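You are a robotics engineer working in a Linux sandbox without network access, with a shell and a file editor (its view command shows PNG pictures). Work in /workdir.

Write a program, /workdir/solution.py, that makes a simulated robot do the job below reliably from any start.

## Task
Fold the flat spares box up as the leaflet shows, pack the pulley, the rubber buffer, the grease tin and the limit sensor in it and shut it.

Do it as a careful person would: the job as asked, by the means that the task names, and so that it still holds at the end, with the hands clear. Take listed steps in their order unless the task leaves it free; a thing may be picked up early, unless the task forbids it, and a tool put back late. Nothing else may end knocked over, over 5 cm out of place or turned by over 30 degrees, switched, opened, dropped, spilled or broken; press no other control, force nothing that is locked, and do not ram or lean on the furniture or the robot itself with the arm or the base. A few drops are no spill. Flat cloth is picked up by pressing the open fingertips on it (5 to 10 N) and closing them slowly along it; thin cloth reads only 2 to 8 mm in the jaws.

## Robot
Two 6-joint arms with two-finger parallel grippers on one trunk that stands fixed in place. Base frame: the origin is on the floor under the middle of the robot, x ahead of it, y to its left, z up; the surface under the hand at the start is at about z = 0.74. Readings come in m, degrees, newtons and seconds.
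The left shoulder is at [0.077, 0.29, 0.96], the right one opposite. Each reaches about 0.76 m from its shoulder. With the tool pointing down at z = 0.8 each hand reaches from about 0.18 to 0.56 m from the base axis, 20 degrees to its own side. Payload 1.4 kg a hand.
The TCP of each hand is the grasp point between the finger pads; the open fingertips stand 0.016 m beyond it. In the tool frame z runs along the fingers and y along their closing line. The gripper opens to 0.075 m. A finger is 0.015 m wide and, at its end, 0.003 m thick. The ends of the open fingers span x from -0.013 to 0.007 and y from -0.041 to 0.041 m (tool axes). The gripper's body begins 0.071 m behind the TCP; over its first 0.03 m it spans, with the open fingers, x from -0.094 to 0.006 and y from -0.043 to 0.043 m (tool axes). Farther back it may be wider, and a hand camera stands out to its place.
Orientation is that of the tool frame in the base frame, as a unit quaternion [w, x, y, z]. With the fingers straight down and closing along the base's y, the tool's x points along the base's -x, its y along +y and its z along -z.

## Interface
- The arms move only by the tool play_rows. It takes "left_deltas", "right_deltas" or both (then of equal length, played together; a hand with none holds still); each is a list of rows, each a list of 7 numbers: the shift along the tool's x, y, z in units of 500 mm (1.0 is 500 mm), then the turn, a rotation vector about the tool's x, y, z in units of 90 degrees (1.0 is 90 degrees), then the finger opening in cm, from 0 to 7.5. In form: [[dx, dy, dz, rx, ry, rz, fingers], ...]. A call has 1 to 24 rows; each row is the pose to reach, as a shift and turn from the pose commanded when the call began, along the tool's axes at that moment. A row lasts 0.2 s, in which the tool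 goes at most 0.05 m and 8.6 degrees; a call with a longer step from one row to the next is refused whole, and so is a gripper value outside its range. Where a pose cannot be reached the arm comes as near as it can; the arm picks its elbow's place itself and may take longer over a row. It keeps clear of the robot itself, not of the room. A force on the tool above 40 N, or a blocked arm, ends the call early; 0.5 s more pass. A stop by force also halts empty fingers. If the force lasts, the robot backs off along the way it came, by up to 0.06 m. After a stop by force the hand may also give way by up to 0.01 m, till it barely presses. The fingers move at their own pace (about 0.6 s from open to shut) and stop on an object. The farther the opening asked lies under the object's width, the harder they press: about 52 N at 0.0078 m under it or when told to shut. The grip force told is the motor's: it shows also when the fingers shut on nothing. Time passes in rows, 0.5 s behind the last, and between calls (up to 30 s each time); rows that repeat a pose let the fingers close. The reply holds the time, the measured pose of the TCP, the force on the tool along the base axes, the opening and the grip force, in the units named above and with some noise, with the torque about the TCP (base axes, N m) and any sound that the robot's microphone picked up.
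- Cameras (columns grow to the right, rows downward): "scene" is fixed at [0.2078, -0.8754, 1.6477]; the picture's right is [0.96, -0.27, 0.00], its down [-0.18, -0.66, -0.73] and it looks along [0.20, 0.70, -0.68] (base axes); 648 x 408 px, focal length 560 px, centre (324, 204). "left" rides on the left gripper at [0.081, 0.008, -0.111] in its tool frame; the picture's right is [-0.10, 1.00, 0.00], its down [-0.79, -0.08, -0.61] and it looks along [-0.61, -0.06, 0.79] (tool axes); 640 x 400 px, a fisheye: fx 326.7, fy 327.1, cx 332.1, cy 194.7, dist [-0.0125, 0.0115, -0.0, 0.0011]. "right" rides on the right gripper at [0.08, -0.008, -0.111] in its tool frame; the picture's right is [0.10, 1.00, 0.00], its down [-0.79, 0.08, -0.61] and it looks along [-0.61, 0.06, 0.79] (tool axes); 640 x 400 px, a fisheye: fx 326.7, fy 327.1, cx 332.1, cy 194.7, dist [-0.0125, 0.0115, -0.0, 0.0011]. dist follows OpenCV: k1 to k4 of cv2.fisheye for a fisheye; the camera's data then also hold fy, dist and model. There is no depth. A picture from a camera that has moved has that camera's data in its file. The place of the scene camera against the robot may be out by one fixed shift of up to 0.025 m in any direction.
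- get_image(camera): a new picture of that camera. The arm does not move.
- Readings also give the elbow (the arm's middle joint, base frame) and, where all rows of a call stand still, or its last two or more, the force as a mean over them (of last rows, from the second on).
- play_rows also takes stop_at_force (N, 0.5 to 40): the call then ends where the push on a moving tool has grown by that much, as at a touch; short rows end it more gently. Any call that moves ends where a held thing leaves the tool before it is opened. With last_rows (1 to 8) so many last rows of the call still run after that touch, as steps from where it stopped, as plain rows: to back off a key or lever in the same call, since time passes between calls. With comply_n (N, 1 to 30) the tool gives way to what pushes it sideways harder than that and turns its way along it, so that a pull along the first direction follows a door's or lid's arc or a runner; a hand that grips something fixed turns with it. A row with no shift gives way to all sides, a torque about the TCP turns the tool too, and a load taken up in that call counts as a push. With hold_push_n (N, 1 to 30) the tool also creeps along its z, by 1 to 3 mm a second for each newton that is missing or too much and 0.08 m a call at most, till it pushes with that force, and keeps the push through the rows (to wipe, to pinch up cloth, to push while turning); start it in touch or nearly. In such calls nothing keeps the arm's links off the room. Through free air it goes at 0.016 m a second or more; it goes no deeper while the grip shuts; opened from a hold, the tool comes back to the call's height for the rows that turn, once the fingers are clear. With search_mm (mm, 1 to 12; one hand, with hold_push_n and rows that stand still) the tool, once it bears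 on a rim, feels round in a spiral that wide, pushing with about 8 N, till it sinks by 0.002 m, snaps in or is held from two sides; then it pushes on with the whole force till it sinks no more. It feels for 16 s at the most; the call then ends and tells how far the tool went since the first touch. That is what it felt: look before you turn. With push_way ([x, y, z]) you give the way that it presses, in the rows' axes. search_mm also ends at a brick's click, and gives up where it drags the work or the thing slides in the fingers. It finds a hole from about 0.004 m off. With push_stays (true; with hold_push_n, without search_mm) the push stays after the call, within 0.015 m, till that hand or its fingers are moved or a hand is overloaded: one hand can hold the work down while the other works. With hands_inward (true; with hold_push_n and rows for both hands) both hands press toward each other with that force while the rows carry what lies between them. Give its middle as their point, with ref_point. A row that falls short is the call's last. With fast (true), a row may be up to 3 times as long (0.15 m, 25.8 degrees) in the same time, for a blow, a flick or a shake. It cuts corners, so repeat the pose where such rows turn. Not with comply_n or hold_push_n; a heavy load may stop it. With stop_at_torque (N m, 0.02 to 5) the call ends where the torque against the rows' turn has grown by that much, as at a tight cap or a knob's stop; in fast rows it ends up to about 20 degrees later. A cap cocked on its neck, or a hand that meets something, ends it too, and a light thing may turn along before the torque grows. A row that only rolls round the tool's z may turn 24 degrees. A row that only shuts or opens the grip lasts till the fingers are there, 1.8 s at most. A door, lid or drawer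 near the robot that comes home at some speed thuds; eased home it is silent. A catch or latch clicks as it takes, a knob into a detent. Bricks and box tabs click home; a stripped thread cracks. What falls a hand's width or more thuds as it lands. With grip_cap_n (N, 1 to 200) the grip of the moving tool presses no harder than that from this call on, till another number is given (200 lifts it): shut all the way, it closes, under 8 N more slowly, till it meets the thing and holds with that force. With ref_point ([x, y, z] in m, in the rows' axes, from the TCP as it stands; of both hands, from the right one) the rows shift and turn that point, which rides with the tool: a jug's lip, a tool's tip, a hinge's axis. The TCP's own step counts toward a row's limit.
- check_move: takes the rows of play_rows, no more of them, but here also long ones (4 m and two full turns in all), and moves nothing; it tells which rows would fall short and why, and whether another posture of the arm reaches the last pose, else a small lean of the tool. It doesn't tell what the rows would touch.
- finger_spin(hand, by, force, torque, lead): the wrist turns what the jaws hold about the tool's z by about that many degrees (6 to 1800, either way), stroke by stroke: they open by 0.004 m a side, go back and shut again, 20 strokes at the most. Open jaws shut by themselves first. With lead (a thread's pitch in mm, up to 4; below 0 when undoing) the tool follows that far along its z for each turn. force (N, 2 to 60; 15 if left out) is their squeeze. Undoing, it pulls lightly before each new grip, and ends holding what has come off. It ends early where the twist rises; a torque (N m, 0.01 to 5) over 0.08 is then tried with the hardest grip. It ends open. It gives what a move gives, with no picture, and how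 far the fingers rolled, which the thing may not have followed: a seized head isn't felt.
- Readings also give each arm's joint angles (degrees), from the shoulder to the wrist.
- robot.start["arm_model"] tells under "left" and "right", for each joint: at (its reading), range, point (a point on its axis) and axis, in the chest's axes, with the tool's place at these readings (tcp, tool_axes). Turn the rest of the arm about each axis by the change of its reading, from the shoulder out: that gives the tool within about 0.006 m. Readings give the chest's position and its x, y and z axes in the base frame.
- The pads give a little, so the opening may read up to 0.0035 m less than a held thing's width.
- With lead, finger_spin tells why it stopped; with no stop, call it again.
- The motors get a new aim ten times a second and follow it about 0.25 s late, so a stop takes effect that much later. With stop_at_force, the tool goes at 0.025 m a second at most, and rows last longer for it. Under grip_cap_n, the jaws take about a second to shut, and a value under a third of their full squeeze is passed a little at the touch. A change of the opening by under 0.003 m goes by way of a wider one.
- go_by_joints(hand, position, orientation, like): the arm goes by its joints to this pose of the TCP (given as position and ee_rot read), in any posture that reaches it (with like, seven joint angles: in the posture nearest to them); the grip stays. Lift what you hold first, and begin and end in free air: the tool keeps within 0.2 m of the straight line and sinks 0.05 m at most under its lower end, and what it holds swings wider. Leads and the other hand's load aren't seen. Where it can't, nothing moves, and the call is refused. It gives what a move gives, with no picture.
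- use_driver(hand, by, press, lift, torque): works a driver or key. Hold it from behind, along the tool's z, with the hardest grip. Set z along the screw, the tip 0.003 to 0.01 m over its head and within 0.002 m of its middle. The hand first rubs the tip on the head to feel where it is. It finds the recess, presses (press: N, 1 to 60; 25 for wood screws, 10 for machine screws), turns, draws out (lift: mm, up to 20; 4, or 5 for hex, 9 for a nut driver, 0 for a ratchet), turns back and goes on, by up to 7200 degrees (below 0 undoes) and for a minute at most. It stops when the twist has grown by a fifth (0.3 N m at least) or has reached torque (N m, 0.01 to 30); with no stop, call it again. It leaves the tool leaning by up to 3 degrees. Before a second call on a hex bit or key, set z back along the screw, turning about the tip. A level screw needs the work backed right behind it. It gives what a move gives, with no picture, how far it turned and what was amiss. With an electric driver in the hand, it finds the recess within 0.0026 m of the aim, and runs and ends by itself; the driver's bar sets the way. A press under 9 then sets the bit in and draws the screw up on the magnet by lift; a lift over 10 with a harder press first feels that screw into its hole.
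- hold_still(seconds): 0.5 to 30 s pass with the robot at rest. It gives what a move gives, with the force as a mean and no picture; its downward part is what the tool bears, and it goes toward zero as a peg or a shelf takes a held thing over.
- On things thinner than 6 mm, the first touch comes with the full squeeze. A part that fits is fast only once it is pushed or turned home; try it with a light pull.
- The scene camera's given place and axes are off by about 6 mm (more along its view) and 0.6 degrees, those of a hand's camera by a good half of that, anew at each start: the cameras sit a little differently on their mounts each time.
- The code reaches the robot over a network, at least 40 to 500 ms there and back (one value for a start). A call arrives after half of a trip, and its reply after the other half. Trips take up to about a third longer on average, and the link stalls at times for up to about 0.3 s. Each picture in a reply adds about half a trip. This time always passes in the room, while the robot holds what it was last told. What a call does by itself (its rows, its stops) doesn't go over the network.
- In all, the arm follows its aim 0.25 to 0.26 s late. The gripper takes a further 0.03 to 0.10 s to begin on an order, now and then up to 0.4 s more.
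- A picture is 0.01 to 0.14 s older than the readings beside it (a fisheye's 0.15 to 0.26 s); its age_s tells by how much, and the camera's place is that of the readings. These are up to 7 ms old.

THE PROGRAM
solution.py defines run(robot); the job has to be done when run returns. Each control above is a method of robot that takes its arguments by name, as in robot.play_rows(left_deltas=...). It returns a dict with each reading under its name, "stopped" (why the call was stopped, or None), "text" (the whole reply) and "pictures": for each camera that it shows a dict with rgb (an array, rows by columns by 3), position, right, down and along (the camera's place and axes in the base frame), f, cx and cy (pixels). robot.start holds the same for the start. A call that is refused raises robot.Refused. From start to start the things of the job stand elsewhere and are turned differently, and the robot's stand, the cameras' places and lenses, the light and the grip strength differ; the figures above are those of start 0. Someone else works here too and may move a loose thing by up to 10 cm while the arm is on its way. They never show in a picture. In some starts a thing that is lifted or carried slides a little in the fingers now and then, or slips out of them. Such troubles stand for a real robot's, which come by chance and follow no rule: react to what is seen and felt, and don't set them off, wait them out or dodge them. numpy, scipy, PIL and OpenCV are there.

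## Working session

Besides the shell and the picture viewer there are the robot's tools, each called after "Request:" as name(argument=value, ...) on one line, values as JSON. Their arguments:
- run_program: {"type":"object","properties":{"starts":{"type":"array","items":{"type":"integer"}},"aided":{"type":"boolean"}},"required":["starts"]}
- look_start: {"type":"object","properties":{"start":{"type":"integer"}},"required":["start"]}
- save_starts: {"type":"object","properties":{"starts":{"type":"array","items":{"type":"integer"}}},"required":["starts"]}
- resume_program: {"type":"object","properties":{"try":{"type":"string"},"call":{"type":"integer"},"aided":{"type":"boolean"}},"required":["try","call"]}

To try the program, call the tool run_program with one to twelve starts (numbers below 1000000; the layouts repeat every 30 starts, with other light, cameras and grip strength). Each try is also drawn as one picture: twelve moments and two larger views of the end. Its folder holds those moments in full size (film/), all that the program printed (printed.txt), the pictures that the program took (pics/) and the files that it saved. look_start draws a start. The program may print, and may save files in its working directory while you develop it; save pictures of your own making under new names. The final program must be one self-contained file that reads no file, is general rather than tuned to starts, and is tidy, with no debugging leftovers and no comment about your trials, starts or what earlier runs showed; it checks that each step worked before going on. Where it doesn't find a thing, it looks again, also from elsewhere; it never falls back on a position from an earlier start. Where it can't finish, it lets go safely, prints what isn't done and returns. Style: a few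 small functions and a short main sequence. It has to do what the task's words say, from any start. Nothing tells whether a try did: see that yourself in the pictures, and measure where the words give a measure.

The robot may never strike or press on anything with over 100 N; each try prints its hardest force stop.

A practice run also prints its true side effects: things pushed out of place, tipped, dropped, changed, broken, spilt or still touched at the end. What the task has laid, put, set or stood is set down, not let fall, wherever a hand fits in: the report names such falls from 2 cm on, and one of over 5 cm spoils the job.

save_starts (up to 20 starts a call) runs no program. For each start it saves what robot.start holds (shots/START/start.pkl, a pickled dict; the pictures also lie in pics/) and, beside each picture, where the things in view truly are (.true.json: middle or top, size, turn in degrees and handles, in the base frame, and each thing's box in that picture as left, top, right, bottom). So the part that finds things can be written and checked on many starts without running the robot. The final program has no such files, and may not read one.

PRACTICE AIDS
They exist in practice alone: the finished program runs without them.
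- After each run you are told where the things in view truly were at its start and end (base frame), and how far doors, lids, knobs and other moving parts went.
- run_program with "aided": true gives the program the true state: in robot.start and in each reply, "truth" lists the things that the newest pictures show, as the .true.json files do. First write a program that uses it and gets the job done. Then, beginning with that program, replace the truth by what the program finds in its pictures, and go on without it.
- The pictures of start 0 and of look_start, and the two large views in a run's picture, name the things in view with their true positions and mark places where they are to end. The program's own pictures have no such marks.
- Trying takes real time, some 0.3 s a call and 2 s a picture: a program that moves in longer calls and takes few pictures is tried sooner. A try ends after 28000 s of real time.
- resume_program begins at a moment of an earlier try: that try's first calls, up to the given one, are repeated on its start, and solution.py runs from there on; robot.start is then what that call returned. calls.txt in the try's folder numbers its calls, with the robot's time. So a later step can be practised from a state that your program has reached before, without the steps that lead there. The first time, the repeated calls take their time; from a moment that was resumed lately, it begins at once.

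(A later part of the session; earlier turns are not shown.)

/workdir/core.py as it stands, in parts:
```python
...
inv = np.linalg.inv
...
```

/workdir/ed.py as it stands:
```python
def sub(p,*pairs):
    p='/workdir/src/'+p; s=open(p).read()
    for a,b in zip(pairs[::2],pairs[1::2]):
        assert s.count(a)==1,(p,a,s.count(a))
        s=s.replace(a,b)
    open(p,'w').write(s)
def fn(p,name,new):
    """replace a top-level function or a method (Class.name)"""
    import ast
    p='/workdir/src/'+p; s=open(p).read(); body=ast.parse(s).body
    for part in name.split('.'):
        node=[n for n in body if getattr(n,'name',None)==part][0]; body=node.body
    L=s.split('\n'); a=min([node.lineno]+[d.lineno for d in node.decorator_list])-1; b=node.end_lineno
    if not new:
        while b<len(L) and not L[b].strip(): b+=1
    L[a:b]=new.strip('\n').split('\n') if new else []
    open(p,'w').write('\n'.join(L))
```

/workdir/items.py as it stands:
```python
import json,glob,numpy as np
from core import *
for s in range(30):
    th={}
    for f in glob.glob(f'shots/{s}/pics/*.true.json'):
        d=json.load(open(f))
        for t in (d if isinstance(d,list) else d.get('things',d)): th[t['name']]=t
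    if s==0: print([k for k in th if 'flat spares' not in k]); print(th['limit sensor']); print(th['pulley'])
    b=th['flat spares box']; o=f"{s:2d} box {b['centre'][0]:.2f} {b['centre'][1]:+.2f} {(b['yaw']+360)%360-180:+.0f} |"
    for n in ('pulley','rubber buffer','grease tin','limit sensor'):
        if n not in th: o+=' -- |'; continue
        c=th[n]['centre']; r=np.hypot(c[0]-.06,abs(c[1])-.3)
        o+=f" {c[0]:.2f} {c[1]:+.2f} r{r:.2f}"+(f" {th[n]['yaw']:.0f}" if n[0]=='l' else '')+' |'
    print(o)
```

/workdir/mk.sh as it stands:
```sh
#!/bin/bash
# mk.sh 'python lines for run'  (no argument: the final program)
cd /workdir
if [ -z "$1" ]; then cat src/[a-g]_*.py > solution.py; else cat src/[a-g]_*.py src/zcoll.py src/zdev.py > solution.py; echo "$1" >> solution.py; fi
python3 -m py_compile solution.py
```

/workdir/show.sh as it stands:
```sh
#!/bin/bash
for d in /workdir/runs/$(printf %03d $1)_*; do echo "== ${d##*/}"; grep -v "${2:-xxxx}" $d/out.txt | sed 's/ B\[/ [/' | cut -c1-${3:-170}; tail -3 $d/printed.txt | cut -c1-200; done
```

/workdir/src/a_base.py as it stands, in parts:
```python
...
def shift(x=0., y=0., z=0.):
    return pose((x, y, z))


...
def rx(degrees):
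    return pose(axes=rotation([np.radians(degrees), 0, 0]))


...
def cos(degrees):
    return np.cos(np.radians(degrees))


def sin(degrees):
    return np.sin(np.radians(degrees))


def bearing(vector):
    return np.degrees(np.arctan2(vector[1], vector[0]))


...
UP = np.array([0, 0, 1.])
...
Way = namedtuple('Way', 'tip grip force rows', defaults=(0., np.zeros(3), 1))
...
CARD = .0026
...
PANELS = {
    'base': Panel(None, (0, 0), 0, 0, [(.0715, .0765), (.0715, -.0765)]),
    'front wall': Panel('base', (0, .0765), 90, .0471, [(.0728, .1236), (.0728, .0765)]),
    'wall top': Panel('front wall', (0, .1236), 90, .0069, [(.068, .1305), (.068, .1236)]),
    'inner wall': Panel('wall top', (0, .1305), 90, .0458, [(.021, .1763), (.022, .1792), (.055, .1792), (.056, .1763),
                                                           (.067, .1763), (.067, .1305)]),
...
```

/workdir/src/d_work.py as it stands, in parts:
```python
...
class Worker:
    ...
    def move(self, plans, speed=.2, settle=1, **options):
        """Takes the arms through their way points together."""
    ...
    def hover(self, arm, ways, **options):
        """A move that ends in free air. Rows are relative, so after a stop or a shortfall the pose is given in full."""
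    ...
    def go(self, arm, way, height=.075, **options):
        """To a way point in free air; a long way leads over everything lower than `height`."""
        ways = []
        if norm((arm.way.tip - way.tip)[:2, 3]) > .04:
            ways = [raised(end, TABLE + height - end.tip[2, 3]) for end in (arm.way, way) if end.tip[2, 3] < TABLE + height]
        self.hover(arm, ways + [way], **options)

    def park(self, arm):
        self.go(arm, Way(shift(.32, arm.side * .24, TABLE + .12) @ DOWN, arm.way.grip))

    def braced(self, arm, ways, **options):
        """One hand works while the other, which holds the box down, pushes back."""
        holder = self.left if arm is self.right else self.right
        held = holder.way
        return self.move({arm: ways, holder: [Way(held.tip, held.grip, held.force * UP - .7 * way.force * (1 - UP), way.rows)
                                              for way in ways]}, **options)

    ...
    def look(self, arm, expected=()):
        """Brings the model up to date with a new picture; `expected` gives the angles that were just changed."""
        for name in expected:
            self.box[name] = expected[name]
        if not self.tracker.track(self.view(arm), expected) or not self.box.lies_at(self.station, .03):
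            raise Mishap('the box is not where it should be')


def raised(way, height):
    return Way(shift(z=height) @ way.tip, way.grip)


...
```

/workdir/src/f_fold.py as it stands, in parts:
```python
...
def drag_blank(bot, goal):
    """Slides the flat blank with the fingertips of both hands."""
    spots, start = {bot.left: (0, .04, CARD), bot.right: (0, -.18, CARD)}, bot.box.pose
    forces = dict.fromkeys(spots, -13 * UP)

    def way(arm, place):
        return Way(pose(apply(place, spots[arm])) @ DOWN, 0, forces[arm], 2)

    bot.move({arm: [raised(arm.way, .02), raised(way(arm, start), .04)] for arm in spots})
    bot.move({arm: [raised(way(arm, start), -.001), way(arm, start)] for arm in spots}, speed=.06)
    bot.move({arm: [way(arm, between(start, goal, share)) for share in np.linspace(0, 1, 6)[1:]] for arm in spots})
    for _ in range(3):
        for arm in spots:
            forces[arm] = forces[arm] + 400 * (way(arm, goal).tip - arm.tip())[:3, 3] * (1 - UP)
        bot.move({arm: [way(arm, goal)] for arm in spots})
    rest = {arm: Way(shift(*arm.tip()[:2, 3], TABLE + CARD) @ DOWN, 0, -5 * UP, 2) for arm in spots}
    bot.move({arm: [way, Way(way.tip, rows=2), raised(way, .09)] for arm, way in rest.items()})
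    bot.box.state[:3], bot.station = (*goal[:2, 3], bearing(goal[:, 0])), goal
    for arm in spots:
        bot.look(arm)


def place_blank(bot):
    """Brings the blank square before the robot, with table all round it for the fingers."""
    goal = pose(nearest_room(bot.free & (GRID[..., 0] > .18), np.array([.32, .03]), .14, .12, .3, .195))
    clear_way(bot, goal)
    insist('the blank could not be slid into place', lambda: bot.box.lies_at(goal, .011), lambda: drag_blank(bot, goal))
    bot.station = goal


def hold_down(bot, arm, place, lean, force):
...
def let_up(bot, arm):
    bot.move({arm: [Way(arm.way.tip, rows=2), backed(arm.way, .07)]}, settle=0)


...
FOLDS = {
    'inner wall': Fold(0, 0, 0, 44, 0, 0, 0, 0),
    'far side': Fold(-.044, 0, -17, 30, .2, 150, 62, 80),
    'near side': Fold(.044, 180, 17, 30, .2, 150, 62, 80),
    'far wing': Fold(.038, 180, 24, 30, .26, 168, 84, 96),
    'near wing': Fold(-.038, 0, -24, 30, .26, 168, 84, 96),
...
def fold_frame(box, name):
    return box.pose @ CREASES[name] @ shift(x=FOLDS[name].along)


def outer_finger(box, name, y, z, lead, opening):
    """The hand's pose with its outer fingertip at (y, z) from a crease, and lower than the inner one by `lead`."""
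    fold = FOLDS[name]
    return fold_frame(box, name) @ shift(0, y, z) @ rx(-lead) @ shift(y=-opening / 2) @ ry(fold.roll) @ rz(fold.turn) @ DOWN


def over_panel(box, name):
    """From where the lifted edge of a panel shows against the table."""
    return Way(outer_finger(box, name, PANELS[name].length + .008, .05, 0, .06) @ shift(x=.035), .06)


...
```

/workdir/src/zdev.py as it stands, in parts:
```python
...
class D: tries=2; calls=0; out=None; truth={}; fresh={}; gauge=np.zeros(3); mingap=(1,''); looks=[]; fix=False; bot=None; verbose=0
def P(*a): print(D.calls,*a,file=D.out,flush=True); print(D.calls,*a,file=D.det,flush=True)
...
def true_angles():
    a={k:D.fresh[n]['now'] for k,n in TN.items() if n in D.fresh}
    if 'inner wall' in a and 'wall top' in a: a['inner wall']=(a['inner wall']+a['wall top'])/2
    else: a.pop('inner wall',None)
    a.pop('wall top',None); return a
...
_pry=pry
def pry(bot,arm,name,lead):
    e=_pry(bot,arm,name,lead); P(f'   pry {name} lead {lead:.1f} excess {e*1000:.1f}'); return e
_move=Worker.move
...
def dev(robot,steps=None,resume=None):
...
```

Request:
run_program(starts=[26,0,7], aided=true)

```text
start 26: the program ran to its end; ended at 100 s after 61 calls; force stops 1, the hardest at 40 N; side effects: none; picture: runs/057_start26/film.png
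truly, at the start (base frame, m): flat spares box middle [0.351, 0.028, 0.741], turned 170.0 degrees; pulley middle [0.55, 0.185, 0.749], turned 179.0 degrees; flat spares box inside top [0.351, 0.027, 0.743], turned 170.0 degrees; rubber buffer middle [0.567, -0.119, 0.749], turned -114.0 degrees; grease tin middle [0.558, 0.03, 0.749], turned -34.0 degrees; limit sensor middle [0.595, 0.126, 0.748], turned 98.0 degrees; flat spares box back wall middle [0.333, -0.07, 0.741], turned to -0.0 degrees (shut 90.0, open 0.0); flat spares box lid middle [0.316, -0.164, 0.741], turned to 0.0 degrees (shut 90.0, open 0.0); flat spares box right lid wing middle [0.232, -0.152, 0.741], turned to 0.0 degrees (shut 90.0, open 0.0); flat spares box right back ear middle [0.24, -0.053, 0.741], turned to 0.0 degrees (shut 90.0, open 0.0); flat spares box left lid wing middle [0.399, -0.182, 0.741], turned to 0.0 degrees (shut 90.0, open 0.0); flat spares box left back ear middle [0.427, -0.086, 0.741], turned to 0.0 degrees (shut 90.0, open 0.0); flat spares box inner wall middle [0.378, 0.18, 0.741], turned to 0.0 degrees (shut 90.0, open 0.0); flat spares box wall top middle [0.373, 0.154, 0.741], turned to -0.0 degrees (shut 90.0, open 0.0); flat spares box right front ear middle [0.276, 0.146, 0.741], turned to -0.0 degrees (shut 90.0, open 0.0); flat spares box lid flap middle [0.3, -0.253, 0.741], turned to 0.0 degrees (shut 90.0, open 0.0)
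truly, at the end (base frame, m): flat spares box middle [0.34, 0.034, 0.742], turned 175.0 degrees; pulley middle [0.55, 0.185, 0.749], turned 179.0 degrees; flat spares box inside top [0.34, 0.032, 0.743], turned 175.0 degrees; rubber buffer middle [0.567, -0.119, 0.749], turned -114.0 degrees; grease tin middle [0.558, 0.03, 0.749], turned -34.0 degrees; limit sensor middle [0.595, 0.126, 0.748], turned 98.0 degrees; flat spares box lid flap middle [0.316, -0.251, 0.742], turned to 0.4 degrees (shut 90.0, open 0.0); flat spares box inner wall middle [0.353, 0.187, 0.742], turned to -0.0 degrees (shut 90.0, open 0.0); flat spares box lid middle [0.324, -0.161, 0.741], turned to 0.0 degrees (shut 90.0, open 0.0); flat spares box wall top middle [0.351, 0.16, 0.742], turned to -0.0 degrees (shut 90.0, open 0.0); flat spares box left lid wing middle [0.408, -0.171, 0.742], turned to 0.2 degrees (shut 90.0, open 0.0); flat spares box right lid wing middle [0.239, -0.157, 0.742], turned to 0.4 degrees (shut 90.0, open 0.0); flat spares box front wall middle [0.349, 0.134, 0.742], turned to 0.1 degrees (shut 90.0, open 0.0); flat spares box right front ear middle [0.254, 0.144, 0.742], turned to 0.0 degrees (shut 90.0, open 0.0); white guide roller middle [0.375, 0.39, 0.746], turned -90.0 degrees; flat spares box back wall middle [0.332, -0.066, 0.742], turned to -0.0 degrees (shut 90.0, open 0.0)
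truly, parts that move: flat spares box back wall turns from 90 (shut) to 0 (open) degrees: -0 at the start, -0.1 to -0 on the way, -0 at the end; flat spares box lid turns from 90 (shut) to 0 (open) degrees: 0 at the start, 0 to 0.1 on the way, 0 at the end; flat spares box right lid wing turns from 90 (shut) to 0 (open) degrees: 0 at the start, 0 to 0.4 on the way, 0.4 at the end; flat spares box right back ear turns from 90 (shut) to 0 (open) degrees: 0 at the start, 0 to 0.1 on the way, 0.1 at the end; flat spares box left lid wing turns from 90 (shut) to 0 (open) degrees: 0 at the start, 0 to 0.2 on the way, 0.2 at the end; flat spares box left back ear turns from 90 (shut) to 0 (open) degrees: 0 at the start, 0 to 0.4 on the way, 0.3 at the end; flat spares box inner wall turns from 90 (shut) to 0 (open) degrees: 0 at the start, 0 to 0 on the way, -0 at the end; flat spares box wall top turns from 90 (shut) to 0 (open) degrees: -0 at the start, -0 to -0 on the way, -0 at the end
solution.py:584: RuntimeWarning: invalid value encountered in scalar divide
  hub = light[(radii > .0035) & (radii < .007)].mean() / light[(radii > .01) & (radii < .014)].mean()

start 0: the program ran to its end; ended at 156 s after 97 calls; force stops 0; side effects: none; picture: runs/057_start0/film.png
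truly, at the start (base frame, m): flat spares box middle [0.3, 0.023, 0.741], turned -171.0 degrees; pulley middle [0.557, 0.098, 0.749], turned -125.0 degrees; flat spares box inside top [0.3, 0.021, 0.743], turned -171.0 degrees; rubber buffer middle [0.478, -0.052, 0.749], turned 93.0 degrees; grease tin middle [0.465, 0.067, 0.749], turned 170.0 degrees; limit sensor middle [0.547, 0.019, 0.748], turned -104.0 degrees; flat spares box lid middle [0.331, -0.17, 0.741], turned to 0.0 degrees (shut 90.0, open 0.0); flat spares box back wall middle [0.316, -0.076, 0.741], turned to -0.0 degrees (shut 90.0, open 0.0); flat spares box right lid wing middle [0.248, -0.187, 0.741], turned to 0.0 degrees (shut 90.0, open 0.0); flat spares box front wall middle [0.283, 0.122, 0.741], turned to -0.0 degrees (shut 90.0, open 0.0); flat spares box wall top middle [0.279, 0.148, 0.741], turned to -0.0 degrees (shut 90.0, open 0.0); flat spares box inner wall middle [0.275, 0.175, 0.741], turned to 0.0 degrees (shut 90.0, open 0.0); flat spares box right back ear middle [0.222, -0.091, 0.741], turned to 0.0 degrees (shut 90.0, open 0.0); flat spares box left front ear middle [0.377, 0.139, 0.741], turned to -0.0 degrees (shut 90.0, open 0.0); flat spares box left lid wing middle [0.416, -0.159, 0.741], turned to 0.0 degrees (shut 90.0, open 0.0); flat spares box left back ear middle [0.41, -0.06, 0.741], turned to 0.0 degrees (shut 90.0, open 0.0)
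truly, at the end (base frame, m): flat spares box middle [0.306, 0.027, 0.742], turned -174.0 degrees; pulley middle [0.557, 0.098, 0.749], turned -125.0 degrees; flat spares box inside top [0.306, 0.025, 0.743], turned -174.0 degrees; rubber buffer middle [0.487, -0.058, 0.749], turned 92.0 degrees; grease tin middle [0.49, 0.164, 0.749], turned -178.0 degrees; limit sensor middle [0.547, 0.019, 0.748], turned -104.0 degrees; flat spares box lid flap middle [0.334, -0.257, 0.742], turned to 0.1 degrees (shut 90.0, open 0.0); white guide roller middle [0.325, 0.29, 0.746], turned -90.0 degrees; flat spares box inner wall middle [0.291, 0.18, 0.742], turned to -0.0 degrees (shut 90.0, open 0.0); flat spares box lid middle [0.325, -0.167, 0.741], turned to 0.0 degrees (shut 90.0, open 0.0); flat spares box wall top middle [0.294, 0.154, 0.742], turned to -0.0 degrees (shut 90.0, open 0.0); flat spares box right lid wing middle [0.241, -0.178, 0.742], turned to 0.1 degrees (shut 90.0, open 0.0); white guide roller middle [0.4, 0.29, 0.746], turned -90.0 degrees; orange bridge bar middle [0.25, 0.33, 0.744], turned 0.0 degrees; flat spares box front wall middle [0.296, 0.127, 0.742], turned to 0.2 degrees (shut 90.0, open 0.0); brass spacer middle [0.325, 0.365, 0.746], turned -90.0 degrees
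truly, parts that move: flat spares box lid turns from 90 (shut) to 0 (open) degrees: 0 at the start, 0 to 0.1 on the way, 0 at the end; flat spares box back wall turns from 90 (shut) to 0 (open) degrees: -0 at the start, -0 to -0 on the way, -0 at the end; flat spares box right lid wing turns from 90 (shut) to 0 (open) degrees: 0 at the start, 0 to 0.1 on the way, 0.1 at the end; flat spares box front wall turns from 90 (shut) to 0 (open) degrees: -0 at the start, -0 to 0.2 on the way, 0.2 at the end; flat spares box wall top turns from 90 (shut) to 0 (open) degrees: -0 at the start, -0 to -0 on the way, -0 at the end; flat spares box inner wall turns from 90 (shut) to 0 (open) degrees: 0 at the start, 0 to 0 on the way, -0 at the end; flat spares box right back ear turns from 90 (shut) to 0 (open) degrees: 0 at the start, 0 to 0 on the way, 0 at the end; flat spares box left front ear turns from 90 (shut) to 0 (open) degrees: -0 at the start, -0 to -0 on the way, 0 at the end

start 7: the program ran to its end; ended at 440 s after 189 calls; force stops 1, the hardest at 40 N; side effects: none; picture: runs/057_start7/film.png
truly, at the start (base frame, m): flat spares box middle [0.352, 0.1, 0.741], turned 174.0 degrees; pulley middle [0.607, 0.163, 0.749], turned -166.0 degrees; flat spares box inside top [0.352, 0.099, 0.743], turned 174.0 degrees; rubber buffer middle [0.526, 0.173, 0.749], turned -25.0 degrees; grease tin middle [0.549, -0.06, 0.749], turned 99.0 degrees; limit sensor middle [0.546, -0.153, 0.748], turned -179.0 degrees; flat spares box front wall middle [0.362, 0.2, 0.741], turned to -0.0 degrees (shut 90.0, open 0.0); flat spares box wall top middle [0.365, 0.227, 0.741], turned to -0.0 degrees (shut 90.0, open 0.0); flat spares box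 inner wall middle [0.367, 0.253, 0.741], turned to 0.0 degrees (shut 90.0, open 0.0); flat spares box left front ear middle [0.457, 0.193, 0.741], turned to -0.0 degrees (shut 90.0, open 0.0); flat spares box right front ear middle [0.268, 0.212, 0.741], turned to -0.0 degrees (shut 90.0, open 0.0); flat spares box left side middle [0.446, 0.091, 0.741], turned to -0.0 degrees (shut 90.0, open 0.0); flat spares box right side middle [0.257, 0.11, 0.741], turned to -0.0 degrees (shut 90.0, open 0.0); white guide roller middle [0.375, 0.39, 0.746], turned -90.0 degrees; white guide roller middle [0.45, 0.39, 0.746], turned -90.0 degrees; flat spares box back wall middle [0.342, 0.0, 0.741], turned to -0.0 degrees (shut 90.0, open 0.0)
truly, at the end (base frame, m): flat spares box middle [0.328, 0.046, 0.742], turned -180.0 degrees; pulley middle [0.607, 0.163, 0.749], turned -166.0 degrees; flat spares box inside top [0.328, 0.044, 0.743], turned -180.0 degrees; rubber buffer middle [0.526, 0.173, 0.749], turned -25.0 degrees; grease tin middle [0.549, -0.06, 0.749], turned 99.0 degrees; limit sensor middle [0.546, -0.153, 0.748], turned -179.0 degrees; flat spares box lid flap middle [0.328, -0.24, 0.742], turned to 0.4 degrees (shut 90.0, open 0.0); flat spares box inner wall middle [0.328, 0.198, 0.751], turned to 23.4 degrees (shut 90.0, open 0.0); flat spares box wall top middle [0.328, 0.173, 0.742], turned to -0.6 degrees (shut 90.0, open 0.0); flat spares box lid middle [0.328, -0.15, 0.741], turned to 0.0 degrees (shut 90.0, open 0.0); flat spares box front wall middle [0.328, 0.146, 0.742], turned to 0.4 degrees (shut 90.0, open 0.0); flat spares box right lid wing middle [0.243, -0.153, 0.742], turned to 0.4 degrees (shut 90.0, open 0.0); flat spares box left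 front ear middle [0.406, 0.148, 0.764], turned to -3.4 degrees (shut 90.0, open 0.0); flat spares box left lid wing middle [0.413, -0.153, 0.742], turned to 0.3 degrees (shut 90.0, open 0.0); flat spares box right front ear middle [0.233, 0.148, 0.742], turned to 0.5 degrees (shut 90.0, open 0.0); white guide roller middle [0.375, 0.39, 0.746], turned -90.0 degrees
truly, parts that move: flat spares box front wall turns from 90 (shut) to 0 (open) degrees: -0 at the start, -0.3 to 0.7 on the way, 0.4 at the end; flat spares box wall top turns from 90 (shut) to 0 (open) degrees: -0 at the start, -1.1 to 7.2 on the way, -0.6 at the end; flat spares box inner wall turns from 90 (shut) to 0 (open) degrees: 0 at the start, 0 to 53.2 on the way, 23.4 at the end; flat spares box left front ear turns from 90 (shut) to 0 (open) degrees: -0 at the start, -15 to 0.4 on the way, -3.4 at the end; flat spares box right front ear turns from 90 (shut) to 0 (open) degrees: -0 at the start, -0 to 0.5 on the way, 0.5 at the end; flat spares box left side turns from 90 (shut) to 0 (open) degrees: -0 at the start, -0 to 142.1 on the way, 79.5 at the end; flat spares box right side turns from 90 (shut) to 0 (open) degrees: -0 at the start, -0 to 1.2 on the way, 0.2 at the end; flat spares box back wall turns from 90 (shut) to 0 (open) degrees: -0 at the start, -0.1 to 0.4 on the way, -0 at the end
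```

```bash
cd /workdir; ./show.sh 57
```

```text
== 057_start0
12 gauge [-2 4 1] {'tin': (array([-2, 5]), 0.58), 'sensor': (array([1, 5]), 0.43), 'buffer': (array([1, 2]), 0.49), 'pulley': (array([-7, 6]), 0.29)} edge 0.126
12 == SAVE survey [298 27 10] cpu 5
17 pick grease tin left h-29 lean5 w40.0 err [-2 2]
20 carry grease tin True
25 pick rubber buffer right h31 lean10 w32.6 err [2 7]
28 carry rubber buffer True
36 drag_blank l 0.99 d[28 -3 -2]  e[9 -1 -1] 
37 drag_blank r 0.99 d[-1 -1 -1]  e[9 -1 -1] 
45 drag_blank l 0.99 d[15 -1 -0]  e[9 -2 -0] 
46 drag_blank r 0.98 d[-0 -0 0]  e[9 -1 -0] 
54 drag_blank l 0.99 d[13 -1 -0]  e[9 -2 -1] 
55 drag_blank r 0.99 d[-1 0 -0]  e[10 -2 -1] 
55 MISHAP the blank could not be slid into place
67 recover True [0.99, 0.99, 0.98, 0.97, 0.97, 0.94]  [9 -2 -1]
75 drag_blank l 0.99 d[12 -0 -1]  e[10 -2 -1] 
76 drag_blank r 0.99 d[-0 -2 -1]  e[9 -1 -1] 
84 drag_blank l 0.99 d[11 -1 -0]  e[10 -2 -1] 
85 drag_blank r 0.99 d[-0 -1 0]  e[10 -1 -1] 
93 drag_blank l 0.99 d[11 -1 0]  e[10 -1 -1] 
94 drag_blank r 0.99 d[0 -0 -0]  e[9 -1 -1] 
94 MISHAP the blank could not be slid into place
94 UNFINISHED the blank could not be slid into place
== 057_start26
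12 gauge [4 -6 -1] {'tin': (array([-3, -2]), 0.57), 'sensor': (array([1, -6]), 0.4), 'buffer': (array([-3, -4]), 0.48), 'pulley': (array([-3, -3]), 0.38)} edge 0.182
12 == SAVE survey [355 22 -11] cpu 5
17   ! drag_blank stopped in row 3 (left hand): the force on the tool passed its limit at 40 N (the readings are from after the stop); the commanded pose is now the measu
17 MISHAP a move was stopped
20   ! resync left
22   ! resync right
31 recover True [0.99, 0.99, 0.98, 0.94, 0.98, 0.97]  [-1 -0 1]
39 drag_blank l 0.98 d[-15 5 -2]   
40 drag_blank r 0.99 d[-1 -2 -1]   
48 drag_blank l 0.98 d[-11 2 0]  e[-4 0 0] 
49 drag_blank r 0.99 d[-0 -2 -0]   
57 drag_blank l 0.99 d[-10 1 -0]  e[-4 1 1] 
58 drag_blank r 0.98 d[0 -1 0]  e[-4 2 1] 
58 MISHAP the blank could not be slid into place
58 UNFINISHED the blank could not be slid into place
solution.py:584: RuntimeWarning: invalid value encountered in scalar divide
  hub = light[(radii > .0035) & (radii < .007)].mean() / light[(radii > .01) & (radii < .014)].mean()
== 057_start7
12 gauge [6 -0 0] {'tin': (array([-2, -1]), 0.55), 'sensor': (array([8, 4]), 0.62), 'buffer': (array([2, 0]), 0.54), 'pulley': (array([-4, -0]), 0.29)} edge 0.188
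12 == SAVE survey [358 100 -6] cpu 5
20 drag_blank l 0.97 d[-2 -12 -3]  e[0 -8 -1] 
21 drag_blank r 0.98 d[-3 -3 -1]  e[2 -7 -0] 
23 hold_down r 0.98 d[0 1 1]  e[2 -8 -1] 
26 lift_edge l 0.97 d[0 -1 1] inner=-1(-0) e[2 -7 -1] 
32 pry l 0.97 d[-0 -0 -0] inner=4(6) e[2 -7 -1] 
32    pry inner wall lead 4.4 excess 0.8
38 pry l 0.99 d[0 1 0] inner=11(12) e[1 -8 -1] 
38    pry inner wall lead 4.9 excess -3.6
41 hold_down r 0.99 d[0 -3 -1]  e[1 -6 -1] 
44 lift_edge l 0.97 d[-0 1 1] FS=-2(0) e[2 -7 -1] 
50 pry l 0.97 d[-4 -0 1] FS=9(8) e[5 -7 -0] 
50    pry far side lead 4.4 excess -0.6
59 sweep l 0.97 d[2 0 -1] FS=79(80) e[3 -7 -1] 
61 lift_edge l 0.98 d[1 -0 1] NS=2(0) e[2 -8 -1] 
66 pry l 0.98 d[-3 0 -1] NS=3(0) e[3 -7 -0] 
66    pry near side lead 4.4 excess 15.4
72 pry l 0.98 d[4 -1 1] NS=2(0) e[0 -8 -1] 
72    pry near side lead 6.4 excess 5.9
74   ! pry left hand out of reach, approached as far as the arm can: row 3 (row 3: the arm would meet the robot's body; short by 0.005 m and 1.0 degrees)
75   ! pry left hand out of reach, approached as far as the arm can: row 1 (row 1: the arm would meet the robot's body; short by 0.009 m and 2.0 degrees)
79   ! resync left
80 pry l 0.98 d[-3 0 -0] NS=3(1) e[4 -8 -0] 
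80    pry near side lead 7.7 excess -19.1
86 pry l 0.98 d[3 0 0] NS=4(1) e[2 -8 -1] 
86    pry near side lead 5.7 excess 7.3
88   ! pry left hand out of reach, approached as far as the arm can: row 3 (row 3: the arm would meet the robot's body; short by 0.003 m and 1.0 degrees)
89   ! pry left hand out of reach, approached as far as the arm can: row 1 (row 1: the arm would meet the robot's body; short by 0.008 m and 2.0 degrees)
93   ! resync left
94 pry l 0.98 d[-2 -0 -0] NS=3(0) e[4 -7 -1] 
94    pry near side lead 7.3 excess -9.0
96   ! pry left hand out of reach, approached as far as the arm can: row 4 (row 4: the arm would meet the robot's body; short by 0.003 m and 1.0 degrees)
101   ! resync left
102 pry l 0.98 d[1 0 0] NS=2(0) e[2 -8 -1] 
102    pry near side lead 6.3 excess 3.7
104   ! pry left hand out of reach, approached as far as the arm can: row 3 (row 3: the arm would meet the robot's body; short by 0.004 m and 1.0 degrees)
105   ! pry left hand out of reach, approached as far as the arm can: row 1 (row 1: the arm would meet the robot's body; short by 0.009 m and 2.0 degrees)
109   ! resync left
110 pry l 0.98 d[-1 -1 -0] NS=2(0) e[4 -7 -1] 
110    pry near side lead 7.3 excess -18.1
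116 pry l 0.99 d[3 0 0] NS=3(0) e[1 -7 -1] 
116    pry near side lead 5.3 excess 11.0
118   ! pry left hand out of reach, approached as far as the arm can: row 3 (row 3: the arm would meet the robot's body; short by 0.006 m and 1.0 degrees)
119   ! pry left hand out of reach, approached as far as the arm can: row 1 (row 1: the arm would meet the robot's body; short by 0.009 m and 2.0 degrees)
123   ! resync left
124 pry l 0.98 d[-2 -0 -0] NS=3(0) e[3 -7 -1] 
124    pry near side lead 7.3 excess -17.3
126   ! pry left hand out of reach, approached as far as the arm can: row 4 (row 4: the arm would meet the robot's body; short by 0.003 m and 1.0 degrees)
131   ! resync left
132 pry l 0.98 d[1 1 -0] NS=3(0) e[2 -8 -1] 
132    pry near side lead 5.3 excess 7.8
132 MISHAP the edge of the near side could not be lifted
144 recover True [0.96, 0.99, 0.86, 0.98, 0.96, 0.93]  [0 -7 -1]
146 hold_down r 0.99 d[-1 -2 -0]  e[1 -5 -1] 
149 lift_edge l 0.98 d[-1 2 0] NS=1(0) e[3 -8 -1] 
154 pry l 0.98 d[-1 0 -0] NS=2(0) e[3 -8 -1] 
154    pry near side lead 4.4 excess 13.2
160 pry l 0.98 d[3 -0 0] NS=1(0) e[0 -9 -1] 
160    pry near side lead 6.4 excess 4.1
162   ! pry left hand out of reach, approached as far as the arm can: row 3 (row 3: the arm would meet the robot's body; short by 0.005 m and 1.0 degrees)
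163   ! pry left hand out of reach, approached as far as the arm can: row 1 (row 1: the arm would meet the robot's body; short by 0.007 m and 2.0 degrees)
168   ! resync left
169 pry l 0.97 d[-3 0 -1] NS=1(0) e[3 -8 -1] 
169    pry near side lead 7.5 excess -7.8
175 pry l 0.98 d[3 -1 1] NS=1(0) e[-0 -8 -1] 
175    pry near side lead 6.6 excess 0.8
177   ! pry left hand out of reach, approached as far as the arm can: row 4 (row 4: the arm would meet the robot's body; short by 0.01 m and 2.0 degrees)
181   ! resync left
182 pry l 0.98 d[-3 -0 -0] NS=2(0) e[3 -7 -1] 
182    pry near side lead 7.1 excess -18.1
184   ! pry stopped in row 4 (left hand): the force on the tool passed its limit at 40 N (the readings are from after the stop); the commanded pose is now the measured on
184 MISHAP a move was stopped
184 UNFINISHED a move was stopped
187   ! resync left
189   ! resync right
```

```bash
cd /workdir && stat -c '%y %n' runs/057_*/start.pkl runs/057_*/out.txt runs/057_*/survey.pkl | cut -c12-19,36-; grep -A9 "^28 carry rubber" runs/057_start0/det.txt | cut -c1-175; grep  "^1[3-7] " runs/057_start26/det.txt | cut -c1-175;  awk '$1>=44 && $1<=86' runs/057_start7/det.txt | cut -c1-175
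```

```text
20:00:37 runs/057_start0/start.pkl
20:00:37 runs/057_start26/start.pkl
20:00:41 runs/057_start7/start.pkl
20:05:54 runs/057_start0/out.txt
20:04:04 runs/057_start26/out.txt
20:14:23 runs/057_start7/out.txt
20:01:09 runs/057_start0/survey.pkl
20:01:13 runs/057_start26/survey.pkl
20:01:23 runs/057_start7/survey.pkl
28 carry rubber buffer True
29 drag_blank | L [-2 40 42] lag[2 0 0] w0.0 F[-4 4 2] want[0 0 0] | R [0 -180 41] lag[-0 -0 2] w0.0 F[6 2 -2] want[0 0 0]
30 drag_blank | L [-3 42 3] lag[3 -2 -1] w0.0 F[0 -0 15] want[0 0 13] | R [-4 -181 2] lag[4 1 0] w0.0 F[0 0 14] want[0 0 13]
31 drag_blank | L [2 44 4] lag[27 -6 -1] w0.0 F[-10 1 13] want[0 0 13] | R [-5 -180 3] lag[-5 1 0] w0.0 F[5 -2 16] want[0 0 13]
32 drag_blank | L [20 47 4] lag[9 -9 -1] w0.0 F[-9 -1 13] want[-11 2 13] | R [-6 -179 2] lag[-4 1 0] w0.0 F[6 -3 16] want[2 -0 13]
33 drag_blank | L [34 45 4] lag[-5 -7 -1] w0.0 F[-9 1 11] want[-14 6 13] | R [-7 -179 2] lag[-3 1 0] w0.0 F[4 -3 18] want[4 -1 13]
34 drag_blank | L [39 42 4] lag[-9 -4 -2] w0.0 F[-3 3 9] want[-12 9 13] | R [-10 -180 2] lag[-0 1 1] w0.0 F[8 -3 19] want[5 -1 13]
35 drag_blank | L [39 41 92] lag[-0 1 1] w0.0 F[0 -2 -4] want[0 0 0] | R [-8 -179 92] lag[-1 -0 1] w0.0 F[1 -0 -3] want[0 0 0]
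36 drag_blank l 0.99 d[28 -3 -2]  e[9 -1 -1] 
37 drag_blank r 0.99 d[-1 -1 -1]  e[9 -1 -1] 
13 drag_blank | L [1 41 44] lag[-1 -1 -1] w0.0 F[-2 2 3] want[0 0 0] | R [0 -182 43] lag[-0 2 -1] w0.0 F[-0 -0 4] want[0 0 0]
14 drag_blank | L [-2 42 2] lag[2 -2 1] w0.0 F[4 -1 13] want[0 0 13] | R [-1 -183 2] lag[1 3 1] w0.0 F[-1 1 10] want[0 0 13]
15 drag_blank | L [-7 42 1] lag[-23 1 1] w0.0 F[6 1 15] want[0 0 13] | R [-0 -183 2] lag[13 10 1] w0.0 F[-6 -3 12] want[0 0 13]
16 drag_blank | L [-10 42 0] lag[-20 1 2] w0.0 F[14 1 21] want[9 -0 13] | R [0 -182 2] lag[12 9 0] w0.0 F[-1 0 6] want[-5 -4 13]
17   ! drag_blank stopped in row 3 (left hand): the force on the tool passed its limit at 40 N (the readings are from after the stop); the commanded pose is now the measured o
17 MISHAP a move was stopped
44 lift_edge l 0.97 d[-0 1 1] FS=-2(0) e[2 -7 -1] 
45 pry | L [89 42 25] lag[1 2 -2] w74.6 F[-8 3 2] want[0 0 0] | r [-9 -55 -0] lag[1 4 3] w0.0 F[-1 -1 22] want[0 0 20]
46 pry | L [85 46 2] lag[5 -2 1] w74.1 F[-3 -0 25] want[0 0 17] | r [-9 -55 -1] lag[0 4 3] w0.0 F[0 -1 21] want[0 0 20]
47 pry | L [93 45 -0] lag[-4 -1 3] w46.6 F[1 -0 21] want[0 0 17] | r [-9 -56 -1] lag[0 5 3] w0.0 F[-1 -1 22] want[0 0 20]
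48 pry | L [90 43 12] lag[3 1 1] w45.6 F[-2 2 18] want[0 0 13] | r [-9 -56 -1] lag[0 5 3] w0.0 F[0 -0 22] want[0 0 20]
49 pry | L [99 78 40] lag[-2 -1 2] w59.3 F[-8 1 1] want[0 0 0] | r [-9 -56 -0] lag[0 5 3] w0.0 F[-1 -0 23] want[0 0 20]
50 pry l 0.97 d[-4 -0 1] FS=9(8) e[5 -7 -0] 
50    pry far side lead 4.4 excess -0.6
51 sweep | L [101 42 28] lag[-1 2 1] w50.4 F[-7 4 1] want[0 0 0] | r [-13 -55 -0] lag[0 5 3] w0.0 F[-1 -0 22] want[0 0 20]
52 sweep | L [94 43 5] lag[-0 1 -2] w50.7 F[8 2 8] want[6 0 1] | R [-11 -56 -0] lag[-1 5 3] w0.0 F[-1 0 22] want[-4 -0 20]
53 sweep | L [62 42 39] lag[-14 2 -0] w50.9 F[11 -1 0] want[3 0 -0] | R [-12 -56 -0] lag[-0 5 3] w0.0 F[-4 -2 22] want[-2 -0 20]
54 sweep | L [27 41 26] lag[-8 3 1] w50.8 F[8 -1 3] want[4 0 3] | R [-12 -56 -0] lag[-1 5 3] w0.0 F[-5 -1 20] want[-2 -0 20]
55 sweep | L [24 41 25] lag[-6 3 3] w50.9 F[7 -2 -1] want[6 0 3] | R [-11 -56 -0] lag[-1 5 3] w0.0 F[-6 -1 19] want[-4 -0 20]
56 sweep | L [21 41 24] lag[-3 3 3] w50.9 F[8 0 1] want[8 0 3] | R [-11 -56 -0] lag[-2 5 3] w0.0 F[-4 1 19] want[-5 -0 20]
57 sweep | L [20 41 20] lag[-1 3 1] w50.5 F[0 2 18] want[5 0 9] | R [-11 -56 -1] lag[-1 5 3] w0.0 F[-2 1 22] want[-4 -0 20]
58 sweep | L [58 44 76] lag[1 0 -0] w50.4 F[-0 -0 -4] want[0 0 0] | R [-12 -56 -1] lag[-0 5 4] w0.0 F[-3 -0 25] want[0 0 20]
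59 sweep l 0.97 d[2 0 -1] FS=79(80) e[3 -7 -1] 
60 lift_edge | L [-97 78 41] lag[1 -1 0] w60.1 F[1 0 2] want[0 0 0] | r [-10 -56 -1] lag[-0 5 3] w0.0 F[-2 -0 24] want[0 0 20]
61 lift_edge l 0.98 d[1 -0 1] NS=2(0) e[2 -8 -1] 
62 pry | L [-92 46 22] lag[3 -2 1] w75.0 F[-3 4 3] want[0 0 0] | r [-9 -56 -1] lag[-0 5 3] w0.0 F[-2 1 24] want[0 0 20]
63 pry | L [-97 53 1] lag[8 -9 2] w74.6 F[3 2 28] want[0 0 17] | r [-9 -56 -1] lag[-0 5 4] w0.0 F[-2 -1 24] want[0 0 20]
64 pry | L [-101 53 -0] lag[12 -9 3] w62.6 F[-1 2 29] want[0 0 17] | r [-9 -56 -1] lag[-0 5 4] w0.0 F[-2 -0 24] want[0 0 20]
65 pry | L [-96 75 42] lag[-1 2 -1] w60.0 F[3 -4 -3] want[0 0 0] | r [-9 -56 -1] lag[-0 5 3] w0.0 F[-2 -0 25] want[0 0 20]
66 pry l 0.98 d[-3 0 -1] NS=3(0) e[3 -7 -0] 
66    pry near side lead 4.4 excess 15.4
67 pry | L [-92 43 27] lag[2 1 -3] w75.0 F[-2 2 3] want[0 0 0] | r [-11 -56 -1] lag[-0 5 3] w0.0 F[-1 -1 25] want[0 0 20]
68 pry | L [-97 51 3] lag[8 -7 2] w74.7 F[0 1 27] want[0 0 17] | r [-11 -56 -1] lag[-0 5 3] w0.0 F[-1 -2 24] want[0 0 20]
69 pry | L [-105 50 1] lag[15 -6 3] w53.1 F[-3 2 26] want[0 0 17] | r [-11 -56 -1] lag[-0 5 4] w0.0 F[-1 -1 24] want[0 0 20]
70 pry | L [-85 52 10] lag[-4 -8 5] w24.2 F[-4 2 3] want[0 0 13] | r [-11 -56 -1] lag[-0 5 3] w0.0 F[-1 -1 24] want[0 0 20]
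71 pry | L [-98 77 42] lag[1 0 -1] w60.0 F[4 -2 -2] want[0 0 0] | r [-11 -56 -1] lag[-0 5 3] w0.0 F[-1 -1 25] want[0 0 20]
72 pry l 0.98 d[4 -1 1] NS=2(0) e[0 -8 -1] 
72    pry near side lead 6.4 excess 5.9
73 pry | L [-89 46 26] lag[-1 -2 -1] w75.0 F[1 2 4] want[0 0 0] | r [-7 -56 -1] lag[-0 5 3] w0.0 F[-1 -1 25] want[0 0 20]
74   ! pry left hand out of reach, approached as far as the arm can: row 3 (row 3: the arm would meet the robot's body; short by 0.005 m and 1.0 degrees)
75   ! pry left hand out of reach, approached as far as the arm can: row 1 (row 1: the arm would meet the robot's body; short by 0.009 m and 2.0 degrees)
76 pry | L [-90 48 6] lag[0 -4 -1] w74.8 F[-1 2 18] want[0 0 17] | r [-7 -56 -1] lag[-0 5 3] w0.0 F[-1 -1 24] want[0 0 20]
77 pry | L [-101 48 3] lag[11 -4 2] w28.1 F[-4 2 12] want[0 0 17] | r [-7 -56 -1] lag[-0 5 3] w0.0 F[-1 -1 24] want[0 0 20]
78 pry | L [-86 69 47] lag[-10 8 -6] w60.3 F[-3 1 -2] want[0 0 0] | r [-7 -56 -1] lag[-0 5 3] w0.0 F[-1 -2 24] want[0 0 20]
79   ! resync left
80 pry l 0.98 d[-3 0 -0] NS=3(1) e[4 -8 -0] 
80    pry near side lead 7.7 excess -19.1
81 pry | L [-89 44 24] lag[-0 0 0] w75.0 F[-3 3 2] want[0 0 0] | r [-11 -56 -1] lag[-0 5 3] w0.0 F[-1 -1 23] want[0 0 20]
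82 pry | L [-96 51 2] lag[6 -7 2] w74.6 F[2 2 28] want[0 0 17] | r [-11 -56 -1] lag[-0 5 3] w0.0 F[-1 -1 23] want[0 0 20]
83 pry | L [-103 50 1] lag[14 -6 3] w54.5 F[-2 2 27] want[0 0 17] | r [-11 -56 -1] lag[-0 5 4] w0.0 F[-1 -1 24] want[0 0 20]
84 pry | L [-86 51 10] lag[-2 -7 6] w27.1 F[-4 1 7] want[0 0 13] | r [-11 -56 -1] lag[-0 5 3] w0.0 F[-1 -0 24] want[0 0 20]
85 pry | L [-97 78 41] lag[0 -0 -0] w60.5 F[3 -3 -1] want[0 0 0] | r [-11 -56 -1] lag[-0 5 3] w0.0 F[-1 -1 24] want[0 0 20]
86 pry l 0.98 d[3 0 0] NS=4(1) e[2 -8 -1] 
86    pry near side lead 5.7 excess 7.3
```

```bash
cd /workdir && python3 - <<'E'
from ed import *
sub('f_fold.py',"{bot.left: (0, .04, CARD), bot.right: (0, -.18, CARD)}","{bot.left: (0, .11, CARD), bot.right: (0, -.15, CARD)}","np.array([.32, .03])","np.array([.345, .03])")
fn('f_fold.py','pry','''
def pry(bot, arm, name, lead, squeeze=8, press=18):
    """Sets one fingertip against a flat panel's edge and the other on the card beyond its crease, pinches lightly and
    tips the edge up. Gives by how much the grip was wider than the panel."""
    box, fold, length = bot.box, FOLDS[name], PANELS[name].length
    frame, opening, corner = fold_frame(box, name), min(.075, length + .028), .005 * abs(sin(fold.roll))

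    def way(gap, inward, down, rows=1):
        return Way(outer_finger(box, name, length + gap, corner - CARD / 2, lead, opening), opening,
                   frame[:3, :3] @ (0, -inward, -down), rows)

    bot.hover(arm, [raised(way(.009, 0, 0), .015)], grip_cap_n=squeeze)
    bot.braced(arm, [way(.009, 0, 0), way(.009, 0, 4), way(0, 4, 4, 3), way(0, 4, 4)], speed=.06)
    bot.braced(arm, [way(0, 2, press, 2)])
    bot.move({arm: [arm.way._replace(grip=0, rows=1)]}, settle=2)
    width = arm.width
    if width > length - .008:
        pivot = frame @ shift(0, length - width - .001, CARD / 2)
        start = outer_finger(box, name, length, corner - CARD / 2, np.degrees(CARD / width), width)
        top = bearing((length * cos(fold.pried) + width - length, length * sin(fold.pried)))
        bot.braced(arm, [Way(pivot @ rx(angle) @ inv(pivot) @ start, 0, (3 - press) * UP) for angle in np.linspace(0, top, 6)[1:]])
    free = Way(arm.way.tip, min(.075, arm.width + .014), rows=2)
    bot.hover(arm, [free._replace(force=.7 * arm.way.force, rows=1), free, raised(free, .025), over_panel(box, name)],
              grip_cap_n=200)
    bot.look(arm, {name: 8})
    return width - length
''')
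sub('c_parts.py',"/ light[(radii > .01) & (radii < .014)].mean()","/ (light[(radii > .01) & (radii < .014)].mean() + .01)")
sub('zdev.py',"""def pry(bot,arm,name,lead):
    e=_pry(bot,arm,name,lead); P(f'   pry {name} lead {lead:.1f} excess""","""def pry(bot,arm,name,lead,*a):
    e=_pry(bot,arm,name,lead,*a); P(f'   pry {name} lead {lead:.1f} {a} excess""")
E
cat > /tmp/x.py <<'E'
def test(bot):
    k=int(os.getcwd().split('start')[-1]) if 'start' in os.getcwd() else int(bot.box['x']*1e5)
    V=[(4.4,8,18),(5.5,10,17),(3.3,6,18)]
    def do(arm,name):
        nonlocal k
        bot.go(arm, over_panel(bot.box, name)); bot.look(arm,{name:0})
        for i in range(2):
            k+=1; pry(bot,arm,name,*V[k%3])
            if true_angles().get(name,0)>6: break
    hold_down(bot, bot.right, (0, -.16, CARD), 15, 14); do(bot.left,'inner wall'); let_up(bot,bot.right)
    hold_down(bot, bot.right, (-.008, -.052, CARD), 21, 20); do(bot.left,'far side'); do(bot.left,'near side'); let_up(bot,bot.right)
    bot.park(bot.right); hold_down(bot, bot.left, (0, -.15, CARD), -30, 18)
    for n in ('far wing','near wing','flap'): do(bot.right,n)
def run(robot): D.tries=1; dev(robot,steps=[survey,place_blank,test])
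E
./mk.sh "$(cat /tmp/x.py)"; python3 items.py 2>/dev/null | cut -c1-150 | head -32
```

```text
['pulley', 'rubber buffer', 'grease tin', 'limit sensor']
{'name': 'limit sensor', 'centre': [0.547, 0.019, 0.748], 'size': [0.044, 0.022, 0.017], 'yaw': -104.0, 'tilt': 0, 'foot_top_z': [0.74, 0.757], 'box':
{'name': 'pulley', 'centre': [0.557, 0.098, 0.749], 'size': [0.034, 0.034, 0.018], 'yaw': -125.0, 'tilt': 0, 'foot_top_z': [0.74, 0.758], 'box': [316,
 0 box 0.30 +0.02 +9 | 0.56 +0.10 r0.54 | 0.48 -0.05 r0.49 | 0.47 +0.07 r0.47 | 0.55 +0.02 r0.56 -104 |
 1 box 0.37 -0.08 -3 | 0.56 -0.12 r0.53 | 0.56 -0.03 r0.56 | 0.53 +0.13 r0.50 | 0.56 -0.21 r0.51 -175 |
 2 box 0.25 +0.02 +6 | 0.42 +0.22 r0.37 | 0.43 -0.19 r0.39 | 0.45 -0.11 r0.44 | 0.52 +0.08 r0.51 32 |
 3 box 0.41 +0.08 -13 | 0.49 +0.30 r0.44 | 0.54 -0.08 r0.53 | 0.62 -0.04 r0.62 | 0.56 -0.18 r0.51 159 |
 4 box 0.27 +0.11 -7 | 0.44 +0.29 r0.38 | 0.51 +0.12 r0.48 | 0.50 +0.02 r0.52 | 0.45 -0.18 r0.41 -129 |
 5 box 0.42 +0.03 -18 | 0.54 +0.24 r0.48 | 0.57 +0.15 r0.53 | 0.57 +0.31 r0.51 | 0.55 -0.12 r0.52 -96 |
 6 box 0.37 +0.00 -27 | 0.52 -0.09 r0.51 | 0.60 +0.28 r0.54 | 0.64 -0.04 r0.64 | 0.58 +0.10 r0.56 61 |
 7 box 0.35 +0.10 -6 | 0.61 +0.16 r0.56 | 0.53 +0.17 r0.48 | 0.55 -0.06 r0.54 | 0.55 -0.15 r0.51 -179 |
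 8 box 0.37 +0.12 -40 | 0.57 +0.21 r0.52 | 0.57 -0.01 r0.59 | 0.51 -0.12 r0.48 | 0.53 +0.06 r0.53 156 |
 9 box 0.26 +0.11 +10 | 0.43 +0.34 r0.37 | 0.51 -0.16 r0.47 | 0.45 +0.02 r0.48 | 0.50 +0.19 r0.46 63 |
10 box 0.34 +0.14 +12 | 0.59 +0.30 r0.54 | 0.54 +0.06 r0.53 | 0.59 -0.04 r0.59 | 0.59 -0.14 r0.56 -88 |
11 box 0.45 +0.13 -30 | 0.55 -0.02 r0.57 | 0.62 +0.09 r0.60 | 0.63 -0.04 r0.62 | 0.59 -0.14 r0.55 158 |
12 box 0.40 -0.10 -11 | 0.56 +0.06 r0.55 | 0.59 -0.07 r0.57 | 0.56 -0.33 r0.50 | 0.60 -0.15 r0.56 170 |
13 box 0.41 -0.01 +32 | 0.63 -0.06 r0.62 | 0.58 +0.19 r0.53 | 0.55 +0.07 r0.54 | 0.65 -0.27 r0.59 -115 |
14 box 0.32 +0.01 -38 | 0.48 -0.08 r0.48 | 0.39 -0.16 r0.36 | 0.53 +0.13 r0.50 | 0.53 -0.01 r0.55 -56 |
15 box 0.31 +0.14 +37 | 0.54 +0.19 r0.49 | 0.46 +0.26 r0.41 | 0.56 +0.02 r0.58 | 0.57 +0.11 r0.54 25 |
16 box 0.28 +0.04 +2 | 0.52 +0.18 r0.48 | 0.51 +0.12 r0.48 | 0.49 +0.05 r0.50 | 0.50 -0.03 r0.51 2 |
17 box 0.34 +0.01 -15 | 0.53 +0.16 r0.48 | 0.54 +0.04 r0.54 | 0.58 -0.07 r0.56 | 0.56 -0.14 r0.53 100 |
18 box 0.36 +0.02 +5 | 0.60 +0.01 r0.62 | 0.53 +0.12 r0.50 | 0.63 +0.22 r0.58 | 0.57 -0.07 r0.56 68 |
19 box 0.41 +0.01 -33 | 0.62 -0.04 r0.62 | 0.63 +0.12 r0.60 | 0.67 -0.11 r0.64 | 0.54 -0.21 r0.49 42 |
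20 box 0.41 +0.11 -16 | 0.56 +0.28 r0.50 | 0.64 -0.05 r0.63 | 0.57 -0.05 r0.57 | 0.59 +0.05 r0.58 65 |
21 box 0.36 +0.04 +2 | 0.49 +0.21 r0.44 | 0.56 +0.20 r0.51 | 0.52 +0.13 r0.49 | 0.59 -0.02 r0.60 30 |
22 box 0.34 +0.10 -27 | 0.42 +0.36 r0.36 | 0.57 +0.29 r0.51 | 0.57 -0.04 r0.57 | 0.59 +0.06 r0.58 -163 |
23 box 0.42 -0.08 -15 | 0.62 -0.20 r0.57 | 0.58 +0.09 r0.56 | 0.62 -0.07 r0.61 | 0.65 -0.15 r0.61 9 |
24 box 0.34 +0.04 -19 | 0.52 +0.03 r0.53 | 0.40 +0.26 r0.34 | 0.44 -0.17 r0.40 | 0.53 -0.08 r0.51 20 |
25 box 0.35 -0.01 -7 | 0.55 +0.06 r0.55 | 0.50 -0.04 r0.51 | 0.51 -0.13 r0.48 | 0.52 -0.24 r0.47 -156 |
26 box 0.35 +0.03 -10 | 0.55 +0.18 r0.50 | 0.57 -0.12 r0.54 | 0.56 +0.03 r0.57 | 0.59 +0.13 r0.56 98 |
27 box 0.29 +0.02 -15 | 0.53 +0.13 r0.50 | 0.49 -0.16 r0.45 | 0.46 -0.03 r0.49 | 0.51 +0.05 r0.52 111 |
28 box 0.37 -0.11 -18 | 0.49 +0.22 r0.44 | 0.55 -0.23 r0.49 | 0.58 -0.12 r0.55 | 0.48 -0.26 r0.42 70 |
```

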